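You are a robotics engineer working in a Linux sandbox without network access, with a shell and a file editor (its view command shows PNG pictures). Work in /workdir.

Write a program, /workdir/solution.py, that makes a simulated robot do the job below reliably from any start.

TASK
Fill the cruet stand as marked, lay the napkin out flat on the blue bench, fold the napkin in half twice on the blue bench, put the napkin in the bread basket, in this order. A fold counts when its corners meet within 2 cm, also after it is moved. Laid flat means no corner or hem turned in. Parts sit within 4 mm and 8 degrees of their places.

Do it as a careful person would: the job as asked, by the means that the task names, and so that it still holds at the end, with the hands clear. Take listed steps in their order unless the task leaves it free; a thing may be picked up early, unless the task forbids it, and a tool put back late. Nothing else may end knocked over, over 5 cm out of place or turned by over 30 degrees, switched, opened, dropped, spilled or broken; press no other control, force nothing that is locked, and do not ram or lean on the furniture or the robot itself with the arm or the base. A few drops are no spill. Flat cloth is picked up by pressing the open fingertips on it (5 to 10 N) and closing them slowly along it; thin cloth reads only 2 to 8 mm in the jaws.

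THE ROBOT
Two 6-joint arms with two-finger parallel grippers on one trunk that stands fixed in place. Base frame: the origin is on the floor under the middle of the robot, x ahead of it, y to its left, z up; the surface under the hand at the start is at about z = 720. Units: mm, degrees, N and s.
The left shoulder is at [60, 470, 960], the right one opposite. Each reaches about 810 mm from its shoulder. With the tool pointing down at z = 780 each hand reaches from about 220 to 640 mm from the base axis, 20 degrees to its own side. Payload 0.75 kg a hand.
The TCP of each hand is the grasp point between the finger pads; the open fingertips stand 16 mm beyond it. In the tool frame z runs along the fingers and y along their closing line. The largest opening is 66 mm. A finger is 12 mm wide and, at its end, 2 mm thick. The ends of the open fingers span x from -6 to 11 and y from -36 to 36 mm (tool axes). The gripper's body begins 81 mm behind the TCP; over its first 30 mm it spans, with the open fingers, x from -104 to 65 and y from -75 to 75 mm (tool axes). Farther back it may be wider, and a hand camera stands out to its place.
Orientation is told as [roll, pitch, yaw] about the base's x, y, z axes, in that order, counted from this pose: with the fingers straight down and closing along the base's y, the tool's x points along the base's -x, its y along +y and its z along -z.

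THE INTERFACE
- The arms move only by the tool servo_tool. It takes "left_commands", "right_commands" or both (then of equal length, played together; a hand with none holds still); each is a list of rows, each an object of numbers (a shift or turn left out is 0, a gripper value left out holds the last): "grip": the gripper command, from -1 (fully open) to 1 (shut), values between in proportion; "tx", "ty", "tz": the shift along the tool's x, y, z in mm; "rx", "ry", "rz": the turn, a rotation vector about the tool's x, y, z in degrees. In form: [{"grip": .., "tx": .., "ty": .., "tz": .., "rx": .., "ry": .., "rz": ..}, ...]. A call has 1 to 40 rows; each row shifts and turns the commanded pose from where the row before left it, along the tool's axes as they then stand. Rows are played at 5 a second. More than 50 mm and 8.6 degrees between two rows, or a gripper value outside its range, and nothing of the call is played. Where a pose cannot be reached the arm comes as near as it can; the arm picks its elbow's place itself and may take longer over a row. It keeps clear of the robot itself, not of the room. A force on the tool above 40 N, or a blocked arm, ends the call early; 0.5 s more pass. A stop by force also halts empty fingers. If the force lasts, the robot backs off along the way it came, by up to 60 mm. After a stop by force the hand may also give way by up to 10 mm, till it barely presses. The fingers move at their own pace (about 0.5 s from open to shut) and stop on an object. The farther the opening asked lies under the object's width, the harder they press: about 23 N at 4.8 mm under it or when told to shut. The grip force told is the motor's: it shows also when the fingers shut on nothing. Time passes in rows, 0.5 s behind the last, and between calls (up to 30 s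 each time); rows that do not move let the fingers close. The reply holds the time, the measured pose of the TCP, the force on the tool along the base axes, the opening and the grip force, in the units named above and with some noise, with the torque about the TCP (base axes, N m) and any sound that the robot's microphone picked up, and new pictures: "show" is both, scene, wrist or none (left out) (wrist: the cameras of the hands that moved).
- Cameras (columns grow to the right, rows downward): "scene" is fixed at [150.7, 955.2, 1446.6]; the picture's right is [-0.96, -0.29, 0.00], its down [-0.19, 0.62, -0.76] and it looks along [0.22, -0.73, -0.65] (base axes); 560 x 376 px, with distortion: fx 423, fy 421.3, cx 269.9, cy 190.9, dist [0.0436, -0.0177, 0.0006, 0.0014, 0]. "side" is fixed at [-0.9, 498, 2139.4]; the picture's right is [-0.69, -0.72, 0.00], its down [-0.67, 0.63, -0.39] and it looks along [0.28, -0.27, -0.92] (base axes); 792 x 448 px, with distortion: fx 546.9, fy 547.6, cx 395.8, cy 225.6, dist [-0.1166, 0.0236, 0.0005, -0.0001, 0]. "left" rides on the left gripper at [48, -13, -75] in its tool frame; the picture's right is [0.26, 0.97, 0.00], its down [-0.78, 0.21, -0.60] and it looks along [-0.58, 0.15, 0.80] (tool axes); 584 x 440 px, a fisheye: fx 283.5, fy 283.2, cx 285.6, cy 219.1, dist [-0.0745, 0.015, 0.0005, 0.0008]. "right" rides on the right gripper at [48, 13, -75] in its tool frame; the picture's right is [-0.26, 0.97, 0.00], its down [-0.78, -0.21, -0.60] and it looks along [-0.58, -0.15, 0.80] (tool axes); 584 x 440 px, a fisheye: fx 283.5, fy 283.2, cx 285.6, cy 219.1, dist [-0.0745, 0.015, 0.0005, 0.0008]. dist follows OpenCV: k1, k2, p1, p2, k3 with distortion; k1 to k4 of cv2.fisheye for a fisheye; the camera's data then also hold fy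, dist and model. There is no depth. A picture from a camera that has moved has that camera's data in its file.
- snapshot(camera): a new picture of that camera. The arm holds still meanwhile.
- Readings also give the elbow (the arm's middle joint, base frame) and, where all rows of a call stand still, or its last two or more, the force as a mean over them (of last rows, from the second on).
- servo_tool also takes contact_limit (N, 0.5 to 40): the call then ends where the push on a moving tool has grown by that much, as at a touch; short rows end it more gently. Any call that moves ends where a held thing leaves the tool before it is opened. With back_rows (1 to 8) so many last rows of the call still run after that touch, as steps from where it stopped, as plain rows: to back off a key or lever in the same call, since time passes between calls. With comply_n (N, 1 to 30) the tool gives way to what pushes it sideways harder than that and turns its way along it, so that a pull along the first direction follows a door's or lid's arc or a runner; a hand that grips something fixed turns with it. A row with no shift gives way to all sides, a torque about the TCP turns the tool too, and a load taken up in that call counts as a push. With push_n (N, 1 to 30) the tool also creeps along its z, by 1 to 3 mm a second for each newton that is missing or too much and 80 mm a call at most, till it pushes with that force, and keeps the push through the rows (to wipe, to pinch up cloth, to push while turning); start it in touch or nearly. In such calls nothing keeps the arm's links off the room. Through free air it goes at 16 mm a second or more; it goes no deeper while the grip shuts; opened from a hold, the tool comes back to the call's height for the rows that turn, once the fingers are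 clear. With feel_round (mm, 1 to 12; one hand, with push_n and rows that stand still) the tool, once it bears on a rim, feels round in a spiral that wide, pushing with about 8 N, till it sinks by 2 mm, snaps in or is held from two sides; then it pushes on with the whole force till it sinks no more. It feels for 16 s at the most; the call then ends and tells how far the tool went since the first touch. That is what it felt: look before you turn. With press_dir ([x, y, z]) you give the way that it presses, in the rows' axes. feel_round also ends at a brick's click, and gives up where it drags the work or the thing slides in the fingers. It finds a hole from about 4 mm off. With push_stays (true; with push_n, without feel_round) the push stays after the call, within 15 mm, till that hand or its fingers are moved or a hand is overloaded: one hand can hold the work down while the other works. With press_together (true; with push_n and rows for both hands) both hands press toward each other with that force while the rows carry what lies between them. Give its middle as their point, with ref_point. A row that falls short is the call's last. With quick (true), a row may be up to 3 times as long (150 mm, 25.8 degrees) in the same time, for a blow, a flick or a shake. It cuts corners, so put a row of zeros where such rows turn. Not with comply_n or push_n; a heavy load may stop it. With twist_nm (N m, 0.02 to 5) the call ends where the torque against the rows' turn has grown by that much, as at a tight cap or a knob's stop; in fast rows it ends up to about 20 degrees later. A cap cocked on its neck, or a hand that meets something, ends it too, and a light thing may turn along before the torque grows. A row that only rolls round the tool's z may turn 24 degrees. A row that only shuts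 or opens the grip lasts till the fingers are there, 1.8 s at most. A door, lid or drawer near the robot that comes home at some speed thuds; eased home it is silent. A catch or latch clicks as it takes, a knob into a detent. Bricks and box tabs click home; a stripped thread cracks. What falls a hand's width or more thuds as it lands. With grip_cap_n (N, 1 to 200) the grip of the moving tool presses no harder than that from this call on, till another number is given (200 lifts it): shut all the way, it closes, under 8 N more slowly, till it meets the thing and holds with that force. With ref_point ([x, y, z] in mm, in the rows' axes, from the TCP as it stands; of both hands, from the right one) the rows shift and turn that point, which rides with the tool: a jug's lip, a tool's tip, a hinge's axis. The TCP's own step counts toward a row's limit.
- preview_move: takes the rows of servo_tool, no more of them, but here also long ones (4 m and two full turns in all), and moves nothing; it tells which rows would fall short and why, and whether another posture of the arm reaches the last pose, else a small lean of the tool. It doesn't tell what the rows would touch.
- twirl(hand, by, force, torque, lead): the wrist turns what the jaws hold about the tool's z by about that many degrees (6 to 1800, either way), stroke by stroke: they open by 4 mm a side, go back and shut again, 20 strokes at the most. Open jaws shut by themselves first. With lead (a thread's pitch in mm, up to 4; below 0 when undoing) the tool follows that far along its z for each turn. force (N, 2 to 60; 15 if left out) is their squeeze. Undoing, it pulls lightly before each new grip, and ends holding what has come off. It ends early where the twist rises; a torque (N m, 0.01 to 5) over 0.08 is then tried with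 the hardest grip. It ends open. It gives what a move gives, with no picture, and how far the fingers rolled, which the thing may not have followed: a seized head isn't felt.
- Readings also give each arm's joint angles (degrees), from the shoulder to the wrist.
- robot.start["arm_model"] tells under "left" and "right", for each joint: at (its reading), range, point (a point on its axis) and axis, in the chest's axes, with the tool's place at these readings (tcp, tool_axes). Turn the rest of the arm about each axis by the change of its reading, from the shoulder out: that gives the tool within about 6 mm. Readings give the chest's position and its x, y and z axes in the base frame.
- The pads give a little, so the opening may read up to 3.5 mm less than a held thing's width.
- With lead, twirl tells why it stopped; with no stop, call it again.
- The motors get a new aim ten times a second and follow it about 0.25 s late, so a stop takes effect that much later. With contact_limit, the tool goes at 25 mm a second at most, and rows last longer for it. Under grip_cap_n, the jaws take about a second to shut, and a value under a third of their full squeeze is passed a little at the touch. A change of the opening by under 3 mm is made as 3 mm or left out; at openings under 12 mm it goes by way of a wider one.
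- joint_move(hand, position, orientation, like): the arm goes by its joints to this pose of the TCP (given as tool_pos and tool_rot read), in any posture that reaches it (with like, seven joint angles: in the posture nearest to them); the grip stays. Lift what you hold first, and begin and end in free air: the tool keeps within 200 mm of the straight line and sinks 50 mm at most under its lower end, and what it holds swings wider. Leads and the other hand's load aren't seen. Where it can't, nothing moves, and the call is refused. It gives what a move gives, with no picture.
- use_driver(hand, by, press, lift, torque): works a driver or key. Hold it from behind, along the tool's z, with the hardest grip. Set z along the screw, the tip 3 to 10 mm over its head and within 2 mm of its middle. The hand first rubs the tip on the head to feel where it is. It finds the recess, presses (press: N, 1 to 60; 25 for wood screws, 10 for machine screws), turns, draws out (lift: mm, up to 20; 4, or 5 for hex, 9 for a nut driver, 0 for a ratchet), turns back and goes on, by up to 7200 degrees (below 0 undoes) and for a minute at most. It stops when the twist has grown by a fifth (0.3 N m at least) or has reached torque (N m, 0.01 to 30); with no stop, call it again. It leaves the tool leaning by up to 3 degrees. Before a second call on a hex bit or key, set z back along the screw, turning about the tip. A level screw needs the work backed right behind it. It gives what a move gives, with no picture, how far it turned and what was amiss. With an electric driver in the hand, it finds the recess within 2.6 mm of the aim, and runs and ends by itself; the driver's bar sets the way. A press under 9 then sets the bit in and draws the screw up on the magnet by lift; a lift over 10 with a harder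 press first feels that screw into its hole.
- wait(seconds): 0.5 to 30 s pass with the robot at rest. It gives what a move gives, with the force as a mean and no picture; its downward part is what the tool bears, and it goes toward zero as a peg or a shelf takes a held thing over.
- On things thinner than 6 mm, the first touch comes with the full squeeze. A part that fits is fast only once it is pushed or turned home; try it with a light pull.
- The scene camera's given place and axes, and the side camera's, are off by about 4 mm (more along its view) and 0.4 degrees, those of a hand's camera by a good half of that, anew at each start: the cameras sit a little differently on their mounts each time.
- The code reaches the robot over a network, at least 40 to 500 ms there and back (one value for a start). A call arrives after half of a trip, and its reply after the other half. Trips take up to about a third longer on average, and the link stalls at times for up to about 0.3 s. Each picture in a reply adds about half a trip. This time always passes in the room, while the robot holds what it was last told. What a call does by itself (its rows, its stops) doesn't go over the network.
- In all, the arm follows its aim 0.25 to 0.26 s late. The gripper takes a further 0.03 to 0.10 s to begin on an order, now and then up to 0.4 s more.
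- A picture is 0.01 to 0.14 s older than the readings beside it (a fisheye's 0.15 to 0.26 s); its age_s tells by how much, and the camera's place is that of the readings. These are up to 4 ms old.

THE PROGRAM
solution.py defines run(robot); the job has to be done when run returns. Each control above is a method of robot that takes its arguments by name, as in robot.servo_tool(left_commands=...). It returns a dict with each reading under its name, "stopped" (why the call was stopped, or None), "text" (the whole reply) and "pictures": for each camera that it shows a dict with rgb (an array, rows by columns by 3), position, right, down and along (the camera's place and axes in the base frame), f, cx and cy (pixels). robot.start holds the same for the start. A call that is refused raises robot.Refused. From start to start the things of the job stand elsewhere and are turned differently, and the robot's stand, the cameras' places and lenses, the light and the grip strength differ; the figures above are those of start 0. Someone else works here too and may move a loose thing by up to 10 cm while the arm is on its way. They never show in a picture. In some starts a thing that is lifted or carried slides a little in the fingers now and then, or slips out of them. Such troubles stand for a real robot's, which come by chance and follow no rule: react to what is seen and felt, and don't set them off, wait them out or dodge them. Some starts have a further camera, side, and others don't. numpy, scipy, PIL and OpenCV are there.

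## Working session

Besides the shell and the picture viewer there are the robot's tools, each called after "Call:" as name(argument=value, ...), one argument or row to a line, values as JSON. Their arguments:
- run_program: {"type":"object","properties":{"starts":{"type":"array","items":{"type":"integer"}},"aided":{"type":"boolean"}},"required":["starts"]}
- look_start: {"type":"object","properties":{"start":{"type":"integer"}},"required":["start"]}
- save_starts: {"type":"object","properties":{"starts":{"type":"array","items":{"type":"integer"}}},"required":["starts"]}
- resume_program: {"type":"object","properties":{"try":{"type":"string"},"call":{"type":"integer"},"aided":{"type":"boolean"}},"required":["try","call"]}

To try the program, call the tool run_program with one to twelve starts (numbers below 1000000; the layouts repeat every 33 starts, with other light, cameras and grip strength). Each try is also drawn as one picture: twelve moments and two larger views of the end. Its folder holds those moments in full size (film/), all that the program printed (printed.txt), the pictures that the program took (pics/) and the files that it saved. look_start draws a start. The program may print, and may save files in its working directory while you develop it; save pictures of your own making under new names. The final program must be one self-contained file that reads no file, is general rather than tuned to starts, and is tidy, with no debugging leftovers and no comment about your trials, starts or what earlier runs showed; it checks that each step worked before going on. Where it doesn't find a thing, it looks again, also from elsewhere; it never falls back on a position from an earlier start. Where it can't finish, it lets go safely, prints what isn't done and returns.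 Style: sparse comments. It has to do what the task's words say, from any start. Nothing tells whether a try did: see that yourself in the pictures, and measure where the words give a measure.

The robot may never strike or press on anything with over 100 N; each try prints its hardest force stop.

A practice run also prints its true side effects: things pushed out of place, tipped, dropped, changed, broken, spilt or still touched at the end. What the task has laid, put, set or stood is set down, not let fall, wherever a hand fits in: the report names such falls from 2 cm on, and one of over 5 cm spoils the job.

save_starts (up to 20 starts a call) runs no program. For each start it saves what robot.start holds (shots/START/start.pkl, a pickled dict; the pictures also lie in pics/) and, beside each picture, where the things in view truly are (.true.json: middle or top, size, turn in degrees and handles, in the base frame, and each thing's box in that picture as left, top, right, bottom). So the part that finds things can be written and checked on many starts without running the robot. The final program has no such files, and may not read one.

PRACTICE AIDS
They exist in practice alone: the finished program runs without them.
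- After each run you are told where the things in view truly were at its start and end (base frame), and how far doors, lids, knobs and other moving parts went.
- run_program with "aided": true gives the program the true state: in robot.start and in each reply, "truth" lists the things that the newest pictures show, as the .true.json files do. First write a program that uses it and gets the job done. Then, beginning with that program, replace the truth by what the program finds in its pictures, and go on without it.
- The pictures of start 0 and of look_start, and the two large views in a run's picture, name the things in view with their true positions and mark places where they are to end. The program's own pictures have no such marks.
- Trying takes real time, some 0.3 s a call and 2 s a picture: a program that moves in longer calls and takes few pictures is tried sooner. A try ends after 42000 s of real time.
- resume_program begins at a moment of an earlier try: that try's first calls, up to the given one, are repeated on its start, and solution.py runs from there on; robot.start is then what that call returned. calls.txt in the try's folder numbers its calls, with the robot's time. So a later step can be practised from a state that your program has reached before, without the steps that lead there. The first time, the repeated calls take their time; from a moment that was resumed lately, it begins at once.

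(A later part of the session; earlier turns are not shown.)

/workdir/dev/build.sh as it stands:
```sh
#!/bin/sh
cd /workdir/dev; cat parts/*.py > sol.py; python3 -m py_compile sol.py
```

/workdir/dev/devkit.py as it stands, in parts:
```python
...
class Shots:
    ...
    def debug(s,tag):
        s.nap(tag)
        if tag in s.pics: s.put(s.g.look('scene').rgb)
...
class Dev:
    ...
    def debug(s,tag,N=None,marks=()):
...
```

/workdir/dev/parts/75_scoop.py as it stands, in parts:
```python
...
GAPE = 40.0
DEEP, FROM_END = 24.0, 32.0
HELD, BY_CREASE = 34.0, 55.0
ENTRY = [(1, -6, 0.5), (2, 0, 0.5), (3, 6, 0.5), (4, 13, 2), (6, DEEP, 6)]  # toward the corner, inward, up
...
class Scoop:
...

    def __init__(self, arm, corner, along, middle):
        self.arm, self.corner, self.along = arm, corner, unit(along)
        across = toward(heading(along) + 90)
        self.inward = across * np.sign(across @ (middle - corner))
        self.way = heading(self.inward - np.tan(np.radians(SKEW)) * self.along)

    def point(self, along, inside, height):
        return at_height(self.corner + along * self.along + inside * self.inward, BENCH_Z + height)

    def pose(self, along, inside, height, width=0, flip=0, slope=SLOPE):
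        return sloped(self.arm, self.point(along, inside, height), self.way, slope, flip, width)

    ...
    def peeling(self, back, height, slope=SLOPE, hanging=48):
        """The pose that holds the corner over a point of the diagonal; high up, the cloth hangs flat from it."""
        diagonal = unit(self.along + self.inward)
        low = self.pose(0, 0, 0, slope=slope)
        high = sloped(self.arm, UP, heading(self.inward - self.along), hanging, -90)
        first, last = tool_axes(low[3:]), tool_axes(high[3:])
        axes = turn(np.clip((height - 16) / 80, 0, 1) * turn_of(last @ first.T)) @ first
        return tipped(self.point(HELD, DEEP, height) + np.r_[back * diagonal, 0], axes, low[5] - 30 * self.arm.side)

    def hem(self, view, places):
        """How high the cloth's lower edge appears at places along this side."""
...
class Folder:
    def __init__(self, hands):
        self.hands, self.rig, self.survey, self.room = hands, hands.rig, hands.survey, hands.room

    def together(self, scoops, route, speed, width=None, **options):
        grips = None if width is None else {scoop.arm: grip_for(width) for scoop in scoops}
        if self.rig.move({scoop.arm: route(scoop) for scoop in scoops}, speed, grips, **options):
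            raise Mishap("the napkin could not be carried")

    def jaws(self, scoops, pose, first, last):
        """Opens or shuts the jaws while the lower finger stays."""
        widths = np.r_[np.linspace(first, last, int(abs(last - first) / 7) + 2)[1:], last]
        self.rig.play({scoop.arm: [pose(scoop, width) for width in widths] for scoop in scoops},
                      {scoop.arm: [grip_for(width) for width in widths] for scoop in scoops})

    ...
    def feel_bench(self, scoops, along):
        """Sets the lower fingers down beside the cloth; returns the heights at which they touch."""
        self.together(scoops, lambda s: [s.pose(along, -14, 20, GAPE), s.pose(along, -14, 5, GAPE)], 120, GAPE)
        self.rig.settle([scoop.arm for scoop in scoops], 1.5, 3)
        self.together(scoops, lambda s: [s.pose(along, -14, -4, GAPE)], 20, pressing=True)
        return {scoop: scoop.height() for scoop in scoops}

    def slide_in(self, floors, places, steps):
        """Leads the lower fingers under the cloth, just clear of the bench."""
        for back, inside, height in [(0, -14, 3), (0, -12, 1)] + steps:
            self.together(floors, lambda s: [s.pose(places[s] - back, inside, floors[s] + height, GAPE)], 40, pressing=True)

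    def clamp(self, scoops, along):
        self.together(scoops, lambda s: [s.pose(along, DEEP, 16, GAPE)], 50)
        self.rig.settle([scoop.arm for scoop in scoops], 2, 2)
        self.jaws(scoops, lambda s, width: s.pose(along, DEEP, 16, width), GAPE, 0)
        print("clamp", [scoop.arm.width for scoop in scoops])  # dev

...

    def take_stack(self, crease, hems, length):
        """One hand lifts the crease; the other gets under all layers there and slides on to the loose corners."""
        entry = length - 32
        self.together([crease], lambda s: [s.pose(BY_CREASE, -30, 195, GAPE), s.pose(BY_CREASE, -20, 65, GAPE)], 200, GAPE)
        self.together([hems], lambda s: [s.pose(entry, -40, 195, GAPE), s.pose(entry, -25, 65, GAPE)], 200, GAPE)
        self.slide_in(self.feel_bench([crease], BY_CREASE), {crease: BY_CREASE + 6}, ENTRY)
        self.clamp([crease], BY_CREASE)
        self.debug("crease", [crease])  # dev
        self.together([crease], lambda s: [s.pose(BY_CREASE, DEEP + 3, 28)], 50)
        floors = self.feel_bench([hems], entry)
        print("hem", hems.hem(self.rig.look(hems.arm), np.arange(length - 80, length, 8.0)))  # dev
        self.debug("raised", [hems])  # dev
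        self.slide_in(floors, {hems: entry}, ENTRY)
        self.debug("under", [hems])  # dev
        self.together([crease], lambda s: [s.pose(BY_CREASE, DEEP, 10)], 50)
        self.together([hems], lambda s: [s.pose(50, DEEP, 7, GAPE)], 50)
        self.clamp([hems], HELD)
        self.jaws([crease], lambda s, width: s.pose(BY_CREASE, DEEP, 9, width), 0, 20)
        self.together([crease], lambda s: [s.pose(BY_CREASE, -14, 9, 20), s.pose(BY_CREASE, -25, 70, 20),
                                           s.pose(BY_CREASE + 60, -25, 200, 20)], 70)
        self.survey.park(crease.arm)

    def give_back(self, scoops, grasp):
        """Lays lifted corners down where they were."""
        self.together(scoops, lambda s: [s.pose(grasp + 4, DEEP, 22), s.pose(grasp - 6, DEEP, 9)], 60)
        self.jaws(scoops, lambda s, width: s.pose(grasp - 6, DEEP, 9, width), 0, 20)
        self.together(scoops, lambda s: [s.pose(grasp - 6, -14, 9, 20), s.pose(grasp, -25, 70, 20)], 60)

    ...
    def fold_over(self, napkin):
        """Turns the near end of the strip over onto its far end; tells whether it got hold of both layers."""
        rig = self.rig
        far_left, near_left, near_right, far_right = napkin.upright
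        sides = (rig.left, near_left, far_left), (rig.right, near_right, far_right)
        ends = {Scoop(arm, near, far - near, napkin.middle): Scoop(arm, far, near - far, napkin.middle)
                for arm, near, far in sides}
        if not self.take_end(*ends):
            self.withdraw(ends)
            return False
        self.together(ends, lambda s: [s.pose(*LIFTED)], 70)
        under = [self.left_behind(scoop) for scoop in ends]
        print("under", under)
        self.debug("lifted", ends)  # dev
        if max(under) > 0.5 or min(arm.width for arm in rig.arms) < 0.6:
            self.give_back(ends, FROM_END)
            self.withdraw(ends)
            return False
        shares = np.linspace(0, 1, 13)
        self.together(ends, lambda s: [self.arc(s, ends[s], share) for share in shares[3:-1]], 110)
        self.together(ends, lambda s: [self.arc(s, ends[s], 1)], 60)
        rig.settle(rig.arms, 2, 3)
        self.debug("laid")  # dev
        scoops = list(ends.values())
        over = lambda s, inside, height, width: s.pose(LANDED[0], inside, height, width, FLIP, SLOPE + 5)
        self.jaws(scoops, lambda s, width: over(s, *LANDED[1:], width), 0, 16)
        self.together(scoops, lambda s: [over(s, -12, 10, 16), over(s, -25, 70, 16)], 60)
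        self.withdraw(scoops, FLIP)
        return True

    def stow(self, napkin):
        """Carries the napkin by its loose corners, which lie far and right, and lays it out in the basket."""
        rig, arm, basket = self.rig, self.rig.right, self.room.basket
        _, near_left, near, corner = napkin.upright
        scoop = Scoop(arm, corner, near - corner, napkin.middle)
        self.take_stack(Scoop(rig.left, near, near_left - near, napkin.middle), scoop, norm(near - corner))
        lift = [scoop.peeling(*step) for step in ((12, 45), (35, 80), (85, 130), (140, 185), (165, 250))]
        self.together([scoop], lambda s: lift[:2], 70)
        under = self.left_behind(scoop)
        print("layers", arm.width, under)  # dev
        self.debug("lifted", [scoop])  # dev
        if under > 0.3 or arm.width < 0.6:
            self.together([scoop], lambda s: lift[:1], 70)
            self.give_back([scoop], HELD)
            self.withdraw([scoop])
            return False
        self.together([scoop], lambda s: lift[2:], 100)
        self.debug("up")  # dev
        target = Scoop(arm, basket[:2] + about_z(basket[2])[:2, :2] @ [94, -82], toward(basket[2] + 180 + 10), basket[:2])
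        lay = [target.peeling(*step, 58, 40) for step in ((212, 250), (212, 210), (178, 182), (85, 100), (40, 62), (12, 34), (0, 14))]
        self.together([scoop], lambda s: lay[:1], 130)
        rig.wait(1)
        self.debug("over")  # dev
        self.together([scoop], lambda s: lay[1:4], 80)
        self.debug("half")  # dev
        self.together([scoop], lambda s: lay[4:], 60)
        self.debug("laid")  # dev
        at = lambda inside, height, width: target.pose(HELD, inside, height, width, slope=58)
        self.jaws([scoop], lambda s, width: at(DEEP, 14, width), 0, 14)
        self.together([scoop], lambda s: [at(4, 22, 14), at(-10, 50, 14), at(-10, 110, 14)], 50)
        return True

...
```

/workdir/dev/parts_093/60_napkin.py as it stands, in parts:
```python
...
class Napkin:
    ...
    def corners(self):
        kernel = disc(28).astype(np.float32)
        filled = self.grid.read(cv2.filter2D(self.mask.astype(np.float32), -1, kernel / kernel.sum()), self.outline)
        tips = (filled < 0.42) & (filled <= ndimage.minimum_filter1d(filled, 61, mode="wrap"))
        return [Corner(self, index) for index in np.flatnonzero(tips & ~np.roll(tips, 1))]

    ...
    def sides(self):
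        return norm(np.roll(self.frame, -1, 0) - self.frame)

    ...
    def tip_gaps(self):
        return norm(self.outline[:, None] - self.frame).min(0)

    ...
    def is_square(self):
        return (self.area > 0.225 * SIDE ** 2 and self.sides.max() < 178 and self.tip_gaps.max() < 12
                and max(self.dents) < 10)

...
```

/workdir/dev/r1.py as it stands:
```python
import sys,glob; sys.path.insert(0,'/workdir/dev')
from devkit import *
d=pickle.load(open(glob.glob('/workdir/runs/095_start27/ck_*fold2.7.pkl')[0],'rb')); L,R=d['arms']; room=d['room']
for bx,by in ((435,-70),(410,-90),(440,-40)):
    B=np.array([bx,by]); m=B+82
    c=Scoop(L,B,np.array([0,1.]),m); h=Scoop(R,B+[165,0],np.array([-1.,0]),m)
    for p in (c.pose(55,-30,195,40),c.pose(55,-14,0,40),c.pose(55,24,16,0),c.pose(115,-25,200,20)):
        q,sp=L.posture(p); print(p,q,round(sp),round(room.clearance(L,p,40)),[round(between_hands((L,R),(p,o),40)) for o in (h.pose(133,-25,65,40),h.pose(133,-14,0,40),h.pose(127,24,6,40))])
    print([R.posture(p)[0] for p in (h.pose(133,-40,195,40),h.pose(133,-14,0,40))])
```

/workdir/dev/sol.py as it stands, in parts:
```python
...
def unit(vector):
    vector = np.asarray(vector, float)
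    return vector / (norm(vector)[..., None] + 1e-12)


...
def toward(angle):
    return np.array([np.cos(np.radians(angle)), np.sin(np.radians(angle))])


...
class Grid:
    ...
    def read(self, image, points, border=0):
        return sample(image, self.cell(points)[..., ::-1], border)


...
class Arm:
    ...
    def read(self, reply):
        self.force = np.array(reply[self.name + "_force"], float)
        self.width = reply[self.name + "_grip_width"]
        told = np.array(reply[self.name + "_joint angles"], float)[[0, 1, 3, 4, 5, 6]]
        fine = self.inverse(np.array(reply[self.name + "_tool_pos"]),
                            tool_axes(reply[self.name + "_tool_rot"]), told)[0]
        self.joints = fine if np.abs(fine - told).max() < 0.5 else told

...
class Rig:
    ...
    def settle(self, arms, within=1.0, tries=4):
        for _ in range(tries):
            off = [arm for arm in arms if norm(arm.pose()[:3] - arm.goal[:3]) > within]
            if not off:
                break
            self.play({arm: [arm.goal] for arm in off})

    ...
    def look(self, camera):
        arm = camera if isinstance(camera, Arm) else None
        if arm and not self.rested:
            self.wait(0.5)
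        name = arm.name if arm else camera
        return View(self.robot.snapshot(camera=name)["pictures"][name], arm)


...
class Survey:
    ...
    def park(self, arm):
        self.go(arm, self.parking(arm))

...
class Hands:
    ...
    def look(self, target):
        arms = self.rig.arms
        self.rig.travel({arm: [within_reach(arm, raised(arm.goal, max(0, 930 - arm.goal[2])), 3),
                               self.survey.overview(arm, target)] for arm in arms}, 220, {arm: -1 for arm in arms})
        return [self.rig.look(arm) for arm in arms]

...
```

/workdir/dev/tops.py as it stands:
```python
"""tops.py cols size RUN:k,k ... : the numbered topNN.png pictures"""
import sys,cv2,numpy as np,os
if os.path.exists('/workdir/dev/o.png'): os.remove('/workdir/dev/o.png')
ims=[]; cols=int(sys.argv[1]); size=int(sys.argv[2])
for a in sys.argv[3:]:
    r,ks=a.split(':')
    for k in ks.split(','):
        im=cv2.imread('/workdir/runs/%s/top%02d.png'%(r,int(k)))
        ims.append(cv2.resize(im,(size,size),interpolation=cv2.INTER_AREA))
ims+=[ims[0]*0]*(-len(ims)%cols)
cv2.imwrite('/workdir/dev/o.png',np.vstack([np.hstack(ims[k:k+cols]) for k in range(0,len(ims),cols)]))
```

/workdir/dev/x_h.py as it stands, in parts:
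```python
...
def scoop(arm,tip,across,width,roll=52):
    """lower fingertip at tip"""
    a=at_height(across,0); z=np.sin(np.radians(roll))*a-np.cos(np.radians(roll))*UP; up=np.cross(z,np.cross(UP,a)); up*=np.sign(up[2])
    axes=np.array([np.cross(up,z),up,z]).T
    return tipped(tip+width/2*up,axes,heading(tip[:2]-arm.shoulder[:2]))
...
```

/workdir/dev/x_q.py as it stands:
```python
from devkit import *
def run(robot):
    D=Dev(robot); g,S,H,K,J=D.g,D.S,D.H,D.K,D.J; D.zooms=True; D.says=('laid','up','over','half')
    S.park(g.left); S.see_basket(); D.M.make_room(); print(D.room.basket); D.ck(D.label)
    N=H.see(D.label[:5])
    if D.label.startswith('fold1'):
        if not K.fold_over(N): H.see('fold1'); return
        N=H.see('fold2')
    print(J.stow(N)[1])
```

```bash
cd /workdir/dev; python3 - <<'EOF'
f='parts/75_scoop.py'; s=open(f).read()
s=s.replace('def __init__(self, arm, corner, along, middle):\n        self.arm, self.corner, self.along = arm, corner, unit(along)','def __init__(self, arm, corner, along, middle, roll=0):\n        self.arm, self.corner, self.along, self.roll = arm, corner, unit(along), roll')
s=s.replace('self.way, slope, flip, width)','self.way, slope, self.roll + flip, width)')
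s=s.replace('near_left - near, napkin.middle), scoop','near_left - near, napkin.middle, -180), scoop')
open(f,'w').write(s)
EOF
./build.sh; sed -i 's/np.array(\[0,1.\]),m)/np.array([0,1.]),m,-180)/; s/for bx,by in .*/for bx,by,k in ((435,-70,55),(435,-70,65),(410,-90,65)):/; s/c.pose(55,/c.pose(k,/g' r1.py; python3 r1.py
```

```text
[ 404.7  -14.9  940.6   52.     0.  -108. ] [ 66.1  31.2  82.5 -59.8  44.2  -3.3] 32 143 [74, 96, 70]
[ 420.7  -14.9  745.6   52.     0.  -108. ] [ 64.4  54.5  81.4 -87.2  35.9  30. ] 13 11 [62, 29, 18]
[ 447.   -11.1  745.9   52.     0.  -108. ] [ 61.5  55.7  78.5 -86.6  34.   26.8] 13 11 [42, 27, -2]
[ 403.9   47.   937.7   52.     0.  -108. ] [ 62.8  21.9  98.9 -67.3  38.3   4.4] 26 140 [131, 143, 111]
[array([ 33.2,  20.1, 101.7,  61.2,  32.8,   0.8]), array([ 36.2,  47.6,  98.8, 103. ,  29.8, -45.6])]
[ 404.7   -4.9  940.6   52.     0.  -108. ] [ 65.6  29.5  85.3 -60.9  43.2  -2.1] 31 143 [83, 103, 77]
[ 420.7   -4.9  745.6   52.     0.  -108. ] [ 63.9  53.3  84.2 -89.9  35.5  32.9] 10 11 [65, 38, 21]
[ 447.    -1.1  745.9   52.     0.  -108. ] [ 60.9  54.4  81.4 -89.5  33.5  29.8] 10 11 [48, 33, 1]
[ 403.9   47.   937.7   52.     0.  -108. ] [ 62.8  21.9  98.9 -67.3  38.3   4.4] 26 140 [131, 143, 111]
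[array([ 33.2,  20.1, 101.7,  61.2,  32.8,   0.8]), array([ 36.2,  47.6,  98.8, 103. ,  29.8, -45.6])]
[ 379.7  -24.9  940.6   52.     0.  -108. ] [ 69.3  31.1  82.6 -60.2  46.7  -1.1] 35 126 [83, 103, 77]
[ 395.7  -24.9  745.6   52.     0.  -108. ] [ 67.6  54.3  81.8 -85.5  38.1  30.7] 15 11 [65, 38, 21]
[ 422.   -21.1  745.9   52.     0.  -108. ] [ 64.6  55.3  79.4 -85.4  36.1  28. ] 15 11 [48, 33, 1]
[ 378.9   27.   937.7   52.     0.  -108. ] [ 67.   23.1  96.9 -66.1  41.9   5.6] 30 124 [131, 143, 111]
[array([ 32.6,  15.1, 109.6,  65.2,  32.3,  -4.5]), array([ 35.8,  44.5, 107. , 110. ,  32. , -54.3])]
```

```bash
cd /workdir/dev; sed -i 's/HELD, BY_CREASE = 34.0, 55.0/HELD, BY_CREASE = 34.0, 74.0/; s/entry = length - 32/entry = length - 34/' parts/75_scoop.py; ./build.sh; sed -i "s/    S.park(g.left); S.see_basket(); D.M.make_room().*/    if D.room.basket[0]<370: S.park(g.left); S.see_basket(); D.M.make_room(); D.ck(D.label)/; s/D.says=.*/D.says=('laid','up','over','half','lifted','under','crease'); previews(g)/" x_q.py
```

```text
(no output)
```

Call:
resume_program(
  try="095_start27",
  call=677,
  aided=true,
)

```text
start 27: the program ran to its end; ended at 1064 s after 76 calls; force stops 0; side effects: cs basket was pushed out of place; picture: runs/096_start27/film.png
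truly, at the start (base frame, mm): cruet stand middle [307.0, 286.0, 798.0], turned -78.0 degrees; oil flask middle [570.0, 380.0, 783.0], turned -72.0 degrees; vinegar flask middle [462.0, 343.0, 783.0], turned -129.0 degrees; salt shaker middle [309.0, 455.0, 752.0], turned -59.0 degrees; pepper shaker middle [531.0, 202.0, 752.0], turned -9.0 degrees; toothpick pot middle [460.0, 206.0, 753.0], turned -160.0 degrees; napkin middle [415.0, 15.0, 739.0], its own corners [[348.0, 22.0, 725.0], [397.0, -86.0, 723.0], [497.0, 70.0, 743.0], [385.0, 121.0, 722.0]], 27% lying open; blue bench top [390.0, 10.0, 720.0], turned -90.0 degrees; bread basket top [305.0, -310.0, 726.0], turned -90.0 degrees; bread basket middle [305.0, -310.0, 735.0], turned -90.0 degrees
truly, at the end (base frame, mm): cruet stand middle [308.0, 342.0, 798.0], turned -77.0 degrees; oil flask middle [325.0, 389.0, 791.0], turned -118.0 degrees; vinegar flask middle [344.0, 305.0, 791.0], turned -49.0 degrees; salt shaker middle [259.0, 389.0, 760.0], turned -100.0 degrees; pepper shaker middle [286.0, 280.0, 760.0], turned 14.0 degrees; toothpick pot middle [272.0, 334.0, 761.0], turned -107.0 degrees; napkin middle [391.0, -397.0, 734.0], its own corners [[493.0, -449.0, 727.0], [484.0, -456.0, 728.0], [440.0, -464.0, 727.0], [476.0, -459.0, 739.0]], 24% lying open; blue bench top [390.0, 10.0, 720.0], turned -90.0 degrees; bread basket top [395.0, -377.0, 726.0], turned -89.0 degrees; bread basket middle [395.0, -377.0, 735.0], turned -89.0 degrees
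 967 pic0 fold2 [[602, -51, 4], [595, -53, 4], [601, -46, 3], [595, -48, 13]] 0.24 top 29 gaps [7, 5, 9, 11, 10, 11]
   seen 0.250 [168. 161. 173. 163.]  [ 9.  3. 13.  6.] [9. 3.] [22, 16, 33, 16] 
clamp [2.4]
 999 crease [[607, -51, 4], [600, -52, 5], [606, -45, 3], [594, -51, 14]] 0.24 top 30 gaps [7, 6, 9, 16, 10, 17]
hem [-2.5 -1.   1.   2.5  5.5  8.5 12.  15.  18.5  nan]
1014 under [[607, -51, 4], [600, -52, 5], [605, -45, 3], [594, -51, 13]] 0.23 top 48 gaps [7, 6, 8, 15, 10, 16]
clamp [2.9]
layers 2.9 0.0
1036 lifted [[559, -1, 111], [556, -6, 107], [566, 2, 102], [543, -9, 108]] 0.18 top 111 gaps [7, 11, 13, 18, 13, 26]
1040 up [[450, 88, 281], [448, 82, 278], [456, 94, 273], [436, 77, 277]] 0.09 top 281 gaps [6, 11, 15, 18, 13, 26]
1046 over [[280, -304, 283], [289, -315, 280], [295, -301, 277], [276, -320, 278]] 0.09 top 283 gaps [14, 16, 15, 17, 14, 26]
1049 half [[392, -384, 132], [389, -387, 130], [394, -413, 108], [373, -390, 128]] 0.16 top 132 gaps [4, 37, 34, 20, 16, 37]
1053 laid [[489, -447, 22], [479, -450, 25], [440, -459, 20], [473, -446, 34]] 0.23 top 47 gaps [9, 49, 40, 20, 11, 37]
1061 pic5 stowed [[492, -449, 7], [483, -456, 8], [439, -463, 7], [475, -458, 19]] 0.24 top 47 gaps [11, 55, 44, 23, 13, 38]
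   seen 0.235 [169. 159. 161. 155.]  [ 2. 11.  4.  7.] [7. 5.] [13, 29, 13, 11] 
True
```

```bash
cd /workdir/dev; python3 tops.py 3 420 096_start27:1,2,3,4,5
```

```text
(no output)
```

View /workdir/dev/o.png

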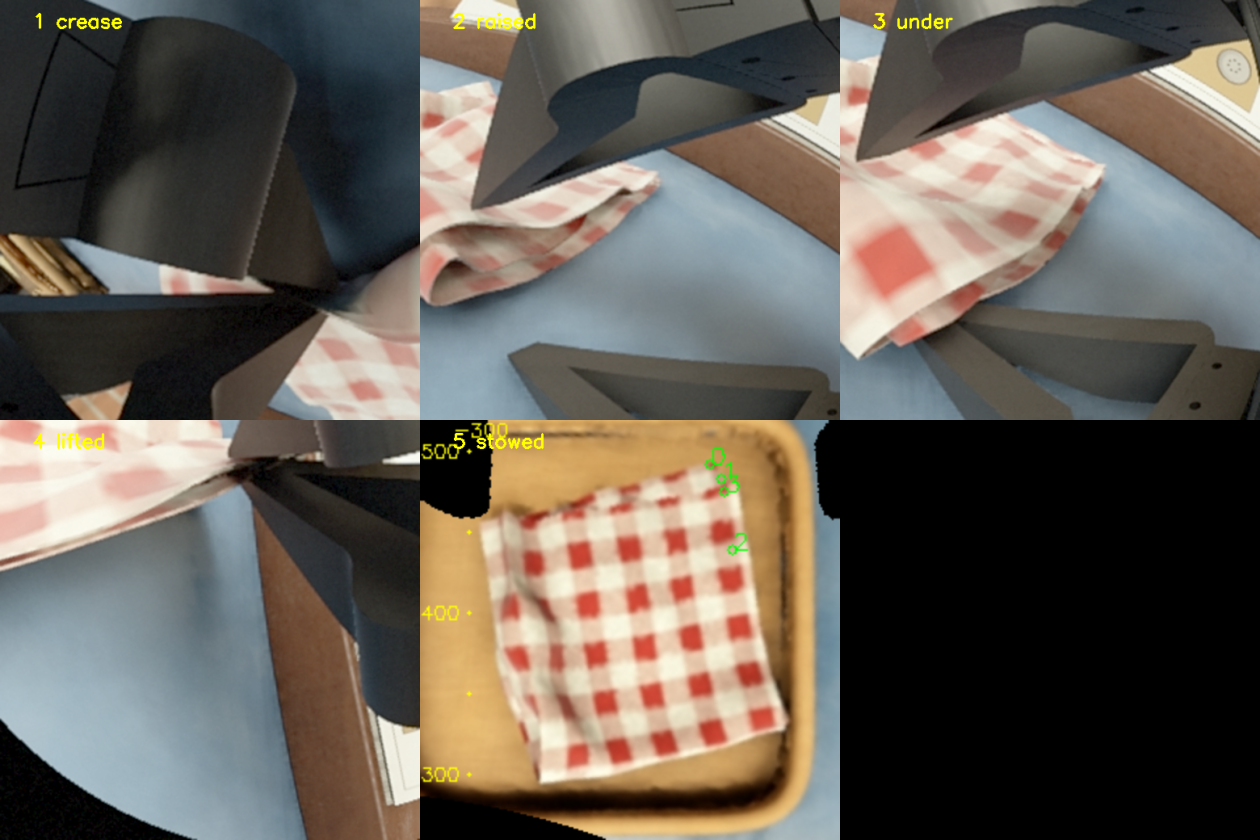

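```bash
cd /workdir/dev; python3 - <<'EOF'
f='parts/75_scoop.py'; s=open(f).read()
s=s.replace('''    def clamp(self, scoops, along):
        self.together(scoops, lambda s: [s.pose(along, DEEP, 16, GAPE)], 50)
        self.rig.settle([scoop.arm for scoop in scoops], 2, 2)
        self.jaws(scoops, lambda s, width: s.pose(along, DEEP, 16, width), GAPE, 0)
''','''    def clamp(self, scoops, along, inside=DEEP):
        self.together(scoops, lambda s: [s.pose(along, inside, 16, GAPE)], 50)
        self.rig.settle([scoop.arm for scoop in scoops], 2, 2)
        self.jaws(scoops, lambda s, width: s.pose(along, inside, 16, width), GAPE, 0)
''')
s=s.replace('''{crease: BY_CREASE + 6}, ENTRY)
        self.clamp([crease], BY_CREASE)''','''{crease: BY_CREASE + 3}, ENTRY[:3] + [(3, 10, 2)])
        self.clamp([crease], BY_CREASE, 15)''')
s=s.replace('s.pose(BY_CREASE, DEEP + 3, 28)','s.pose(BY_CREASE, 18, 32)').replace('s.pose(BY_CREASE, DEEP, 10)','s.pose(BY_CREASE, 14, 12)').replace('s.pose(BY_CREASE, DEEP, 9, width)','s.pose(BY_CREASE, 14, 9, width)')
s=s.replace('''[s.pose(50, DEEP, 7, GAPE)], 50)
        self.clamp([hems], HELD)''','''[s.pose(entry - 35, DEEP + 4, 7, GAPE), s.pose(50, DEEPER, 7, GAPE)], 50)
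        self.clamp([hems], HELD, DEEPER)
        self.debug("clamped", [hems])  # dev''')
s=s.replace('DEEP, FROM_END = 24.0, 32.0','DEEP, DEEPER, FROM_END = 24.0, 35.0, 32.0').replace('self.point(HELD, DEEP, height)','self.point(HELD, DEEPER, height)')
s=s.replace('[94, -82], toward(basket[2] + 180 + 10)','[84, -90], toward(basket[2] + 180)')
s=s.replace('''at(DEEP, 14, width), 0, 14)
        self.together([scoop], lambda s: [at(4, 22, 14), at(-10, 50, 14), at(-10, 110, 14)], 50)
        return True''','''at(DEEPER, 14, width), 0, 14)
        self.together([scoop], lambda s: [at(8, 26, 14), at(-6, 50, 14), at(-6, 110, 14)], 50)
        return True''')
s=s.replace('''        self.debug("laid")  # dev
        at =''','''        self.debug("laid")  # dev
        print("layers", arm.width)  # dev
        at =''')
open(f,'w').write(s)
EOF
./build.sh; sed -i "s/'under','crease')/'under','crease','clamped')/" x_q.py
```

```text
(no output)
```

Call:
resume_program(
  try="095_start27",
  call=677,
  aided=true,
)

```text
start 27: the program ran to its end; ended at 1057 s after 76 calls; force stops 0; side effects: cs basket was pushed out of place; picture: runs/097_start27/film.png
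truly, at the start (base frame, mm): cruet stand middle [307.0, 286.0, 798.0], turned -78.0 degrees; oil flask middle [570.0, 380.0, 783.0], turned -72.0 degrees; vinegar flask middle [462.0, 343.0, 783.0], turned -129.0 degrees; salt shaker middle [309.0, 455.0, 752.0], turned -59.0 degrees; pepper shaker middle [531.0, 202.0, 752.0], turned -9.0 degrees; toothpick pot middle [460.0, 206.0, 753.0], turned -160.0 degrees; napkin middle [415.0, 15.0, 739.0], its own corners [[348.0, 22.0, 725.0], [397.0, -86.0, 723.0], [497.0, 70.0, 743.0], [385.0, 121.0, 722.0]], 27% lying open; blue bench top [390.0, 10.0, 720.0], turned -90.0 degrees; bread basket top [305.0, -310.0, 726.0], turned -90.0 degrees; bread basket middle [305.0, -310.0, 735.0], turned -90.0 degrees
truly, at the end (base frame, mm): cruet stand middle [308.0, 342.0, 798.0], turned -77.0 degrees; oil flask middle [325.0, 389.0, 791.0], turned -118.0 degrees; vinegar flask middle [344.0, 305.0, 791.0], turned -49.0 degrees; salt shaker middle [259.0, 389.0, 760.0], turned -100.0 degrees; pepper shaker middle [286.0, 280.0, 760.0], turned 14.0 degrees; toothpick pot middle [272.0, 334.0, 761.0], turned -107.0 degrees; napkin middle [518.0, 19.0, 726.0], its own corners [[609.0, -50.0, 722.0], [597.0, -55.0, 723.0], [605.0, -42.0, 722.0], [595.0, -53.0, 735.0]], 24% lying open; blue bench top [390.0, 10.0, 720.0], turned -90.0 degrees; bread basket top [395.0, -377.0, 726.0], turned -89.0 degrees; bread basket middle [395.0, -377.0, 735.0], turned -89.0 degrees
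 967 pic0 fold2 [[602, -51, 4], [595, -53, 4], [601, -46, 3], [595, -48, 13]] 0.24 top 29 gaps [7, 5, 9, 11, 10, 11]
   seen 0.250 [168. 160. 173. 164.]  [ 9.  3. 14.  5.] [11.  4.] [23, 16, 33, 16] 
clamp [9.0]
 998 crease [[600, -52, 4], [594, -53, 5], [599, -46, 3], [593, -49, 13]] 0.24 top 27 gaps [6, 6, 8, 11, 8, 12]
hem [ 3.   4.5  6.   7.5  9.5 11.5 14.  16.5 20.  24. ]
1013 under [[597, -52, 4], [590, -54, 4], [597, -47, 3], [591, -50, 11]] 0.23 top 47 gaps [7, 5, 9, 9, 8, 10]
clamp [2.5]
1023 clamped [[600, -45, 21], [590, -44, 23], [603, -39, 8], [589, -41, 30]] 0.23 top 33 gaps [10, 14, 20, 14, 7, 26]
layers 2.5 1.0
1038 lifted [[555, 3, 116], [550, 0, 112], [602, -42, 7], [541, 4, 113]] 0.23 top 116 gaps [7, 14, 9]
1054 pic6 fold2 [[610, -50, 2], [598, -55, 3], [606, -42, 2], [596, -53, 15]] 0.24 top 29 gaps [13, 8, 15, 19, 12, 19]
   seen 0.250 [166. 164. 176. 159.]  [ 6.  5. 14.  8.] [10.  4.] [15, 17, 37, 17] 
False
```

```bash
cd /workdir/dev; python3 tops.py 2 520 097_start27:2,3,4,5
```

```text
(no output)
```

View /workdir/dev/o.png

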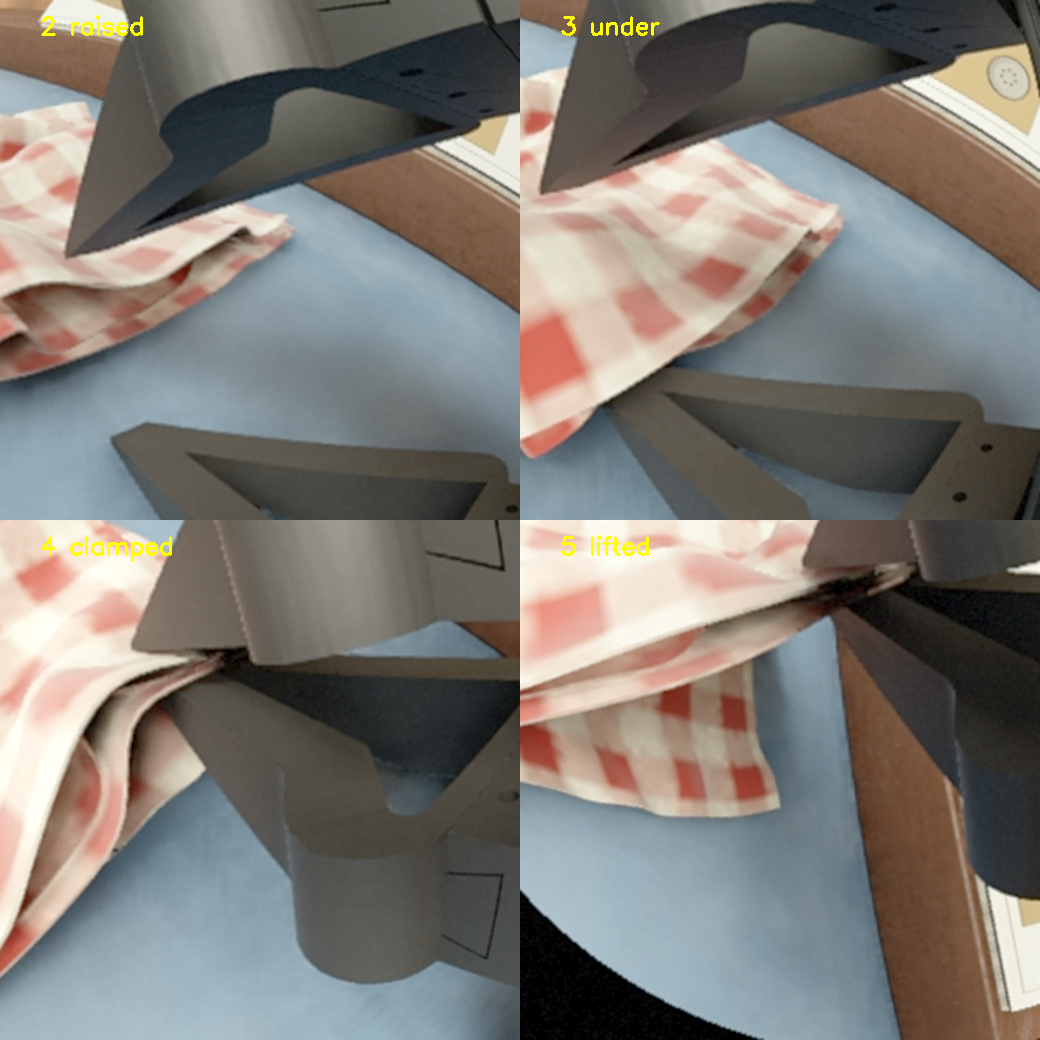

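```bash
cd /workdir/dev; python3 - <<'EOF'
f='parts/75_scoop.py'; s=open(f).read()
a=s.index('    def take_stack(self'); b=s.index('    def give_back')
s=s[:a]+'''    def take_stack(self, crease, hems, length):
        """One hand lifts the crease; the other gets under all layers there and slides on to the loose corners."""
        entry, gape = length - 62, 48
        self.together([crease], lambda s: [s.pose(BY_CREASE, -30, 195, GAPE), s.pose(BY_CREASE, -20, 65, GAPE)], 200, GAPE)
        self.together([hems], lambda s: [s.pose(entry, -40, 195, GAPE), s.pose(entry, -25, 65, GAPE)], 200, GAPE)
        self.slide_in(self.feel_bench([crease], BY_CREASE), {crease: BY_CREASE + 3}, ENTRY[:3] + [(3, 10, 2)])
        self.clamp([crease], BY_CREASE, 15)
        self.debug("crease", [crease])  # dev
        self.together([crease], lambda s: [s.pose(BY_CREASE, 20, 32), s.pose(BY_CREASE - 3, 30, 52)], 50)
        floor = self.feel_bench([hems], entry)[hems]
        print("hem", hems.hem(self.rig.look(hems.arm), np.arange(entry - 40, entry + 20, 8.0)))  # dev
        self.debug("raised", [hems])  # dev
        self.together([hems], lambda s: [s.pose(entry, -14, floor + 3, gape)], 40, gape)
        self.together([hems], lambda s: [s.pose(entry, 20, floor + 2, gape), s.pose(entry - 6, DEEPER, 6, gape)], 40)
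        self.debug("under", [hems])  # dev
        self.together([hems], lambda s: [s.pose(HELD + 12, DEEPER + 3, 8, gape)], 50)
        self.together([crease], lambda s: [s.pose(BY_CREASE, 19, 30), s.pose(BY_CREASE, 14, 12)], 50)
        self.together([hems], lambda s: [s.pose(HELD + 12, DEEPER + 3, 8, GAPE)], 50, GAPE)
        self.clamp([hems], HELD, DEEPER)
        self.debug("clamped", [hems])  # dev
        self.jaws([crease], lambda s, width: s.pose(BY_CREASE, 14, 9, width), 0, 20)
        self.together([crease], lambda s: [s.pose(BY_CREASE, -14, 9, 20), s.pose(BY_CREASE, -25, 70, 20),
                                           s.pose(BY_CREASE + 60, -25, 200, 20)], 70)
        self.survey.park(crease.arm)

'''+s[b:]
s=s.replace('24.0, 35.0, 32.0','24.0, 38.0, 32.0')
open(f,'w').write(s)
f='parts/60_napkin.py'; s=open(f).read()
s=s.replace('''self.sides.max() < 178 and self.tip_gaps.max() < 12
                and max(self.dents) < 10)''','''self.sides.max() < 181 and self.tip_gaps.max() < 18
                and max(self.dents) < 14)''')
open(f,'w').write(s)
EOF
./build.sh
```

```text
(no output)
```

Call:
resume_program(
  try="095_start27",
  call=677,
  aided=true,
)

```text
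start 27: the program ran to its end; ended at 1066 s after 76 calls; force stops 0; side effects: cs basket was pushed out of place; picture: runs/098_start27/film.png
truly, at the start (base frame, mm): cruet stand middle [307.0, 286.0, 798.0], turned -78.0 degrees; oil flask middle [570.0, 380.0, 783.0], turned -72.0 degrees; vinegar flask middle [462.0, 343.0, 783.0], turned -129.0 degrees; salt shaker middle [309.0, 455.0, 752.0], turned -59.0 degrees; pepper shaker middle [531.0, 202.0, 752.0], turned -9.0 degrees; toothpick pot middle [460.0, 206.0, 753.0], turned -160.0 degrees; napkin middle [415.0, 15.0, 739.0], its own corners [[348.0, 22.0, 725.0], [397.0, -86.0, 723.0], [497.0, 70.0, 743.0], [385.0, 121.0, 722.0]], 27% lying open; blue bench top [390.0, 10.0, 720.0], turned -90.0 degrees; bread basket top [305.0, -310.0, 726.0], turned -90.0 degrees; bread basket middle [305.0, -310.0, 735.0], turned -90.0 degrees
truly, at the end (base frame, mm): cruet stand middle [308.0, 342.0, 798.0], turned -77.0 degrees; oil flask middle [325.0, 389.0, 791.0], turned -118.0 degrees; vinegar flask middle [344.0, 305.0, 791.0], turned -49.0 degrees; salt shaker middle [259.0, 389.0, 760.0], turned -100.0 degrees; pepper shaker middle [286.0, 280.0, 760.0], turned 14.0 degrees; toothpick pot middle [272.0, 334.0, 761.0], turned -107.0 degrees; napkin middle [397.0, -384.0, 731.0], its own corners [[489.0, -453.0, 727.0], [475.0, -459.0, 730.0], [479.0, -459.0, 730.0], [471.0, -456.0, 743.0]], 24% lying open; blue bench top [390.0, 10.0, 720.0], turned -90.0 degrees; bread basket top [395.0, -377.0, 726.0], turned -89.0 degrees; bread basket middle [395.0, -377.0, 735.0], turned -89.0 degrees
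 967 pic0 fold2 [[602, -51, 4], [595, -53, 4], [601, -46, 3], [595, -48, 13]] 0.24 top 29 gaps [7, 5, 9, 11, 10, 11]
   seen 0.250 [168. 160. 173. 164.]  [ 9.  3. 14.  5.] [11.  4.] [23, 16, 33, 16] 
OFF left 981.2 [ 413.3    2.2  810.6   52.     0.  -105.8] [ 5.8  3.  -4.8 -0.1  0.4  0.6] 20 left joints allow a turn about the tool's z of: [200.0, -150.0]
clamp [8.5]
 999 crease [[600, -52, 4], [594, -53, 5], [600, -46, 3], [594, -49, 13]] 0.24 top 27 gaps [6, 6, 9, 11, 8, 12]
hem [-2.  -0.5  1.   3.5  6.5  9.5 13.5 18.5]
1011 under [[602, -51, 2], [594, -53, 3], [599, -47, 1], [597, -48, 8]] 0.21 top 73 gaps [8, 5, 8, 8, 7, 7]
clamp [2.7]
1023 clamped [[610, -38, 22], [601, -39, 25], [605, -40, 6], [595, -37, 35]] 0.23 top 39 gaps [9, 16, 19, 19, 11, 30]
layers 2.5 0.0
1038 lifted [[561, 15, 121], [554, 11, 117], [571, 14, 110], [542, 11, 118]] 0.17 top 121 gaps [8, 14, 18, 19, 12, 30]
1041 up [[453, 102, 291], [447, 97, 287], [461, 105, 282], [433, 96, 286]] 0.09 top 291 gaps [8, 12, 16, 21, 14, 29]
1047 over [[310, -265, 300], [303, -269, 296], [319, -262, 293], [290, -268, 293]] 0.09 top 300 gaps [8, 11, 17, 21, 13, 29]
1051 half [[397, -363, 141], [390, -366, 137], [407, -361, 132], [375, -364, 134]] 0.15 top 141 gaps [8, 13, 18, 23, 15, 32]
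1055 laid [[485, -448, 27], [477, -447, 31], [468, -458, 10], [473, -438, 41]] 0.22 top 47 gaps [8, 25, 25, 20, 13, 37]
layers 2.9
1063 pic6 stowed [[488, -453, 7], [474, -458, 10], [478, -459, 10], [470, -455, 23]] 0.24 top 34 gaps [15, 12, 3, 24, 13, 15]
   seen 0.237 [167. 157. 166. 156.]  [3. 8. 7. 5.] [6. 5.] [15, 24, 12, 12] 
True
```

```bash
cd /workdir/dev; python3 tops.py 3 400 098_start27:2,3,4,5,6
```

```text
(no output)
```

View /workdir/dev/o.png

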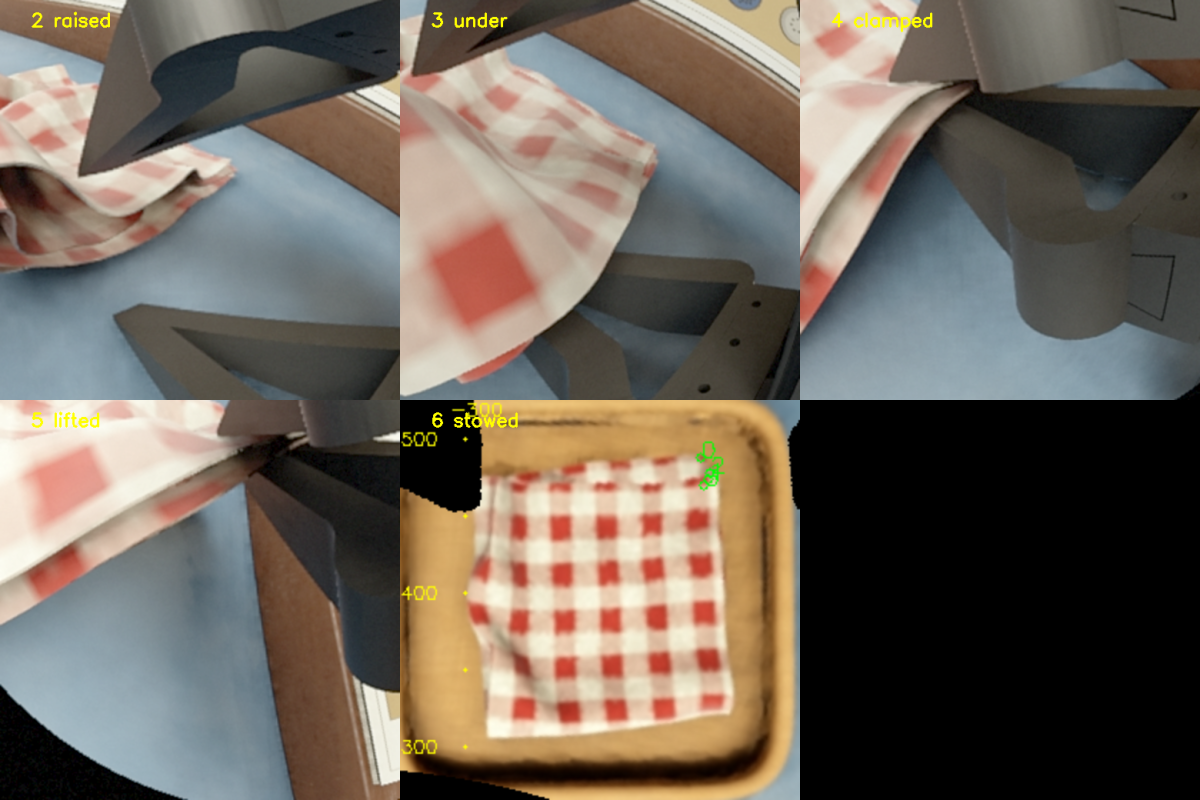

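```bash
cd /workdir/dev; python3 - <<'EOF'
f='parts/75_scoop.py'; s=open(f).read()
old=s[s.index("        self.together([hems], lambda s: [s.pose(HELD + 12, DEEPER + 3, 8, gape)], 50)"):s.index('        self.debug("clamped", [hems])')]
s=s.replace(old,'''        self.jaws([hems], lambda s, width: s.pose(entry - 6, DEEPER, 8, width), gape, 9)
        self.together([crease], lambda s: [s.pose(BY_CREASE, 20, 32)], 50)
        self.debug("narrow", [hems])  # dev
        self.together([hems], lambda s: [s.pose(HELD, DEEPER, 10, 9)], 40)
        self.together([crease], lambda s: [s.pose(BY_CREASE, 14, 12)], 50)
        self.rig.settle([hems.arm], 2, 2)
        self.jaws([hems], lambda s, width: s.pose(HELD, DEEPER, 10, width), 9, 0)
        print("clamp", hems.arm.width)  # dev
''').replace('HELD, BY_CREASE = 34.0','HELD, BY_CREASE = 22.0').replace('[84, -90]','[80, -90]')
open(f,'w').write(s)
EOF
./build.sh; sed -i "s/'crease','clamped')/'narrow','clamped')/; s/'up','over','half',//" x_q.py
```

```text
(no output)
```

Call:
resume_program(
  try="095_start27",
  call=677,
  aided=true,
)

```text
start 27: the program ran to its end; ended at 1065 s after 73 calls; force stops 0; side effects: cs basket was pushed out of place; picture: runs/099_start27/film.png
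truly, at the start (base frame, mm): cruet stand middle [307.0, 286.0, 798.0], turned -78.0 degrees; oil flask middle [570.0, 380.0, 783.0], turned -72.0 degrees; vinegar flask middle [462.0, 343.0, 783.0], turned -129.0 degrees; salt shaker middle [309.0, 455.0, 752.0], turned -59.0 degrees; pepper shaker middle [531.0, 202.0, 752.0], turned -9.0 degrees; toothpick pot middle [460.0, 206.0, 753.0], turned -160.0 degrees; napkin middle [415.0, 15.0, 739.0], its own corners [[348.0, 22.0, 725.0], [397.0, -86.0, 723.0], [497.0, 70.0, 743.0], [385.0, 121.0, 722.0]], 27% lying open; blue bench top [390.0, 10.0, 720.0], turned -90.0 degrees; bread basket top [305.0, -310.0, 726.0], turned -90.0 degrees; bread basket middle [305.0, -310.0, 735.0], turned -90.0 degrees
truly, at the end (base frame, mm): cruet stand middle [308.0, 342.0, 798.0], turned -77.0 degrees; oil flask middle [325.0, 389.0, 791.0], turned -118.0 degrees; vinegar flask middle [344.0, 305.0, 791.0], turned -49.0 degrees; salt shaker middle [259.0, 389.0, 760.0], turned -100.0 degrees; pepper shaker middle [286.0, 280.0, 760.0], turned 14.0 degrees; toothpick pot middle [272.0, 334.0, 761.0], turned -107.0 degrees; napkin middle [389.0, -383.0, 731.0], its own corners [[483.0, -451.0, 727.0], [468.0, -455.0, 729.0], [476.0, -453.0, 729.0], [468.0, -455.0, 739.0]], 24% lying open; blue bench top [390.0, 10.0, 720.0], turned -90.0 degrees; bread basket top [395.0, -377.0, 726.0], turned -89.0 degrees; bread basket middle [395.0, -377.0, 735.0], turned -89.0 degrees
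 967 pic0 fold2 [[602, -51, 4], [595, -53, 4], [601, -46, 3], [595, -48, 13]] 0.24 top 29 gaps [7, 5, 9, 11, 10, 11]
   seen 0.248 [168. 158. 173. 165.]  [ 9.  3. 14.  7.] [10.  3.] [23, 16, 23, 16] 
clamp [8.4]
hem [-1.   0.   1.5  3.5  6.5  9.5 13.5 18. ]
1009 under [[602, -51, 2], [594, -53, 3], [599, -47, 1], [597, -48, 8]] 0.21 top 70 gaps [8, 5, 8, 8, 7, 7]
1014 narrow [[592, -55, 1], [577, -60, 4], [585, -52, 1], [585, -58, 10]] 0.22 top 41 gaps [16, 7, 11, 11, 10, 10]
clamp 3.3
1023 clamped [[609, -33, 14], [595, -35, 20], [605, -31, 9], [599, -35, 27]] 0.23 top 33 gaps [15, 6, 15, 16, 8, 19]
layers 3.1 0.0
1038 lifted [[565, 10, 107], [554, 0, 103], [565, 10, 101], [551, 4, 109]] 0.18 top 109 gaps [15, 6, 15, 15, 7, 17]
1054 laid [[483, -444, 23], [468, -444, 27], [476, -446, 18], [472, -441, 34]] 0.23 top 43 gaps [15, 9, 12, 15, 8, 17]
layers 3.8
1063 pic7 stowed [[482, -451, 7], [467, -454, 9], [475, -452, 9], [467, -454, 19]] 0.24 top 34 gaps [15, 7, 8, 19, 10, 12]
   seen 0.236 [168. 157. 165. 156.]  [3. 9. 5. 4.] [6. 5.] [14, 27, 19, 12] 
True
```

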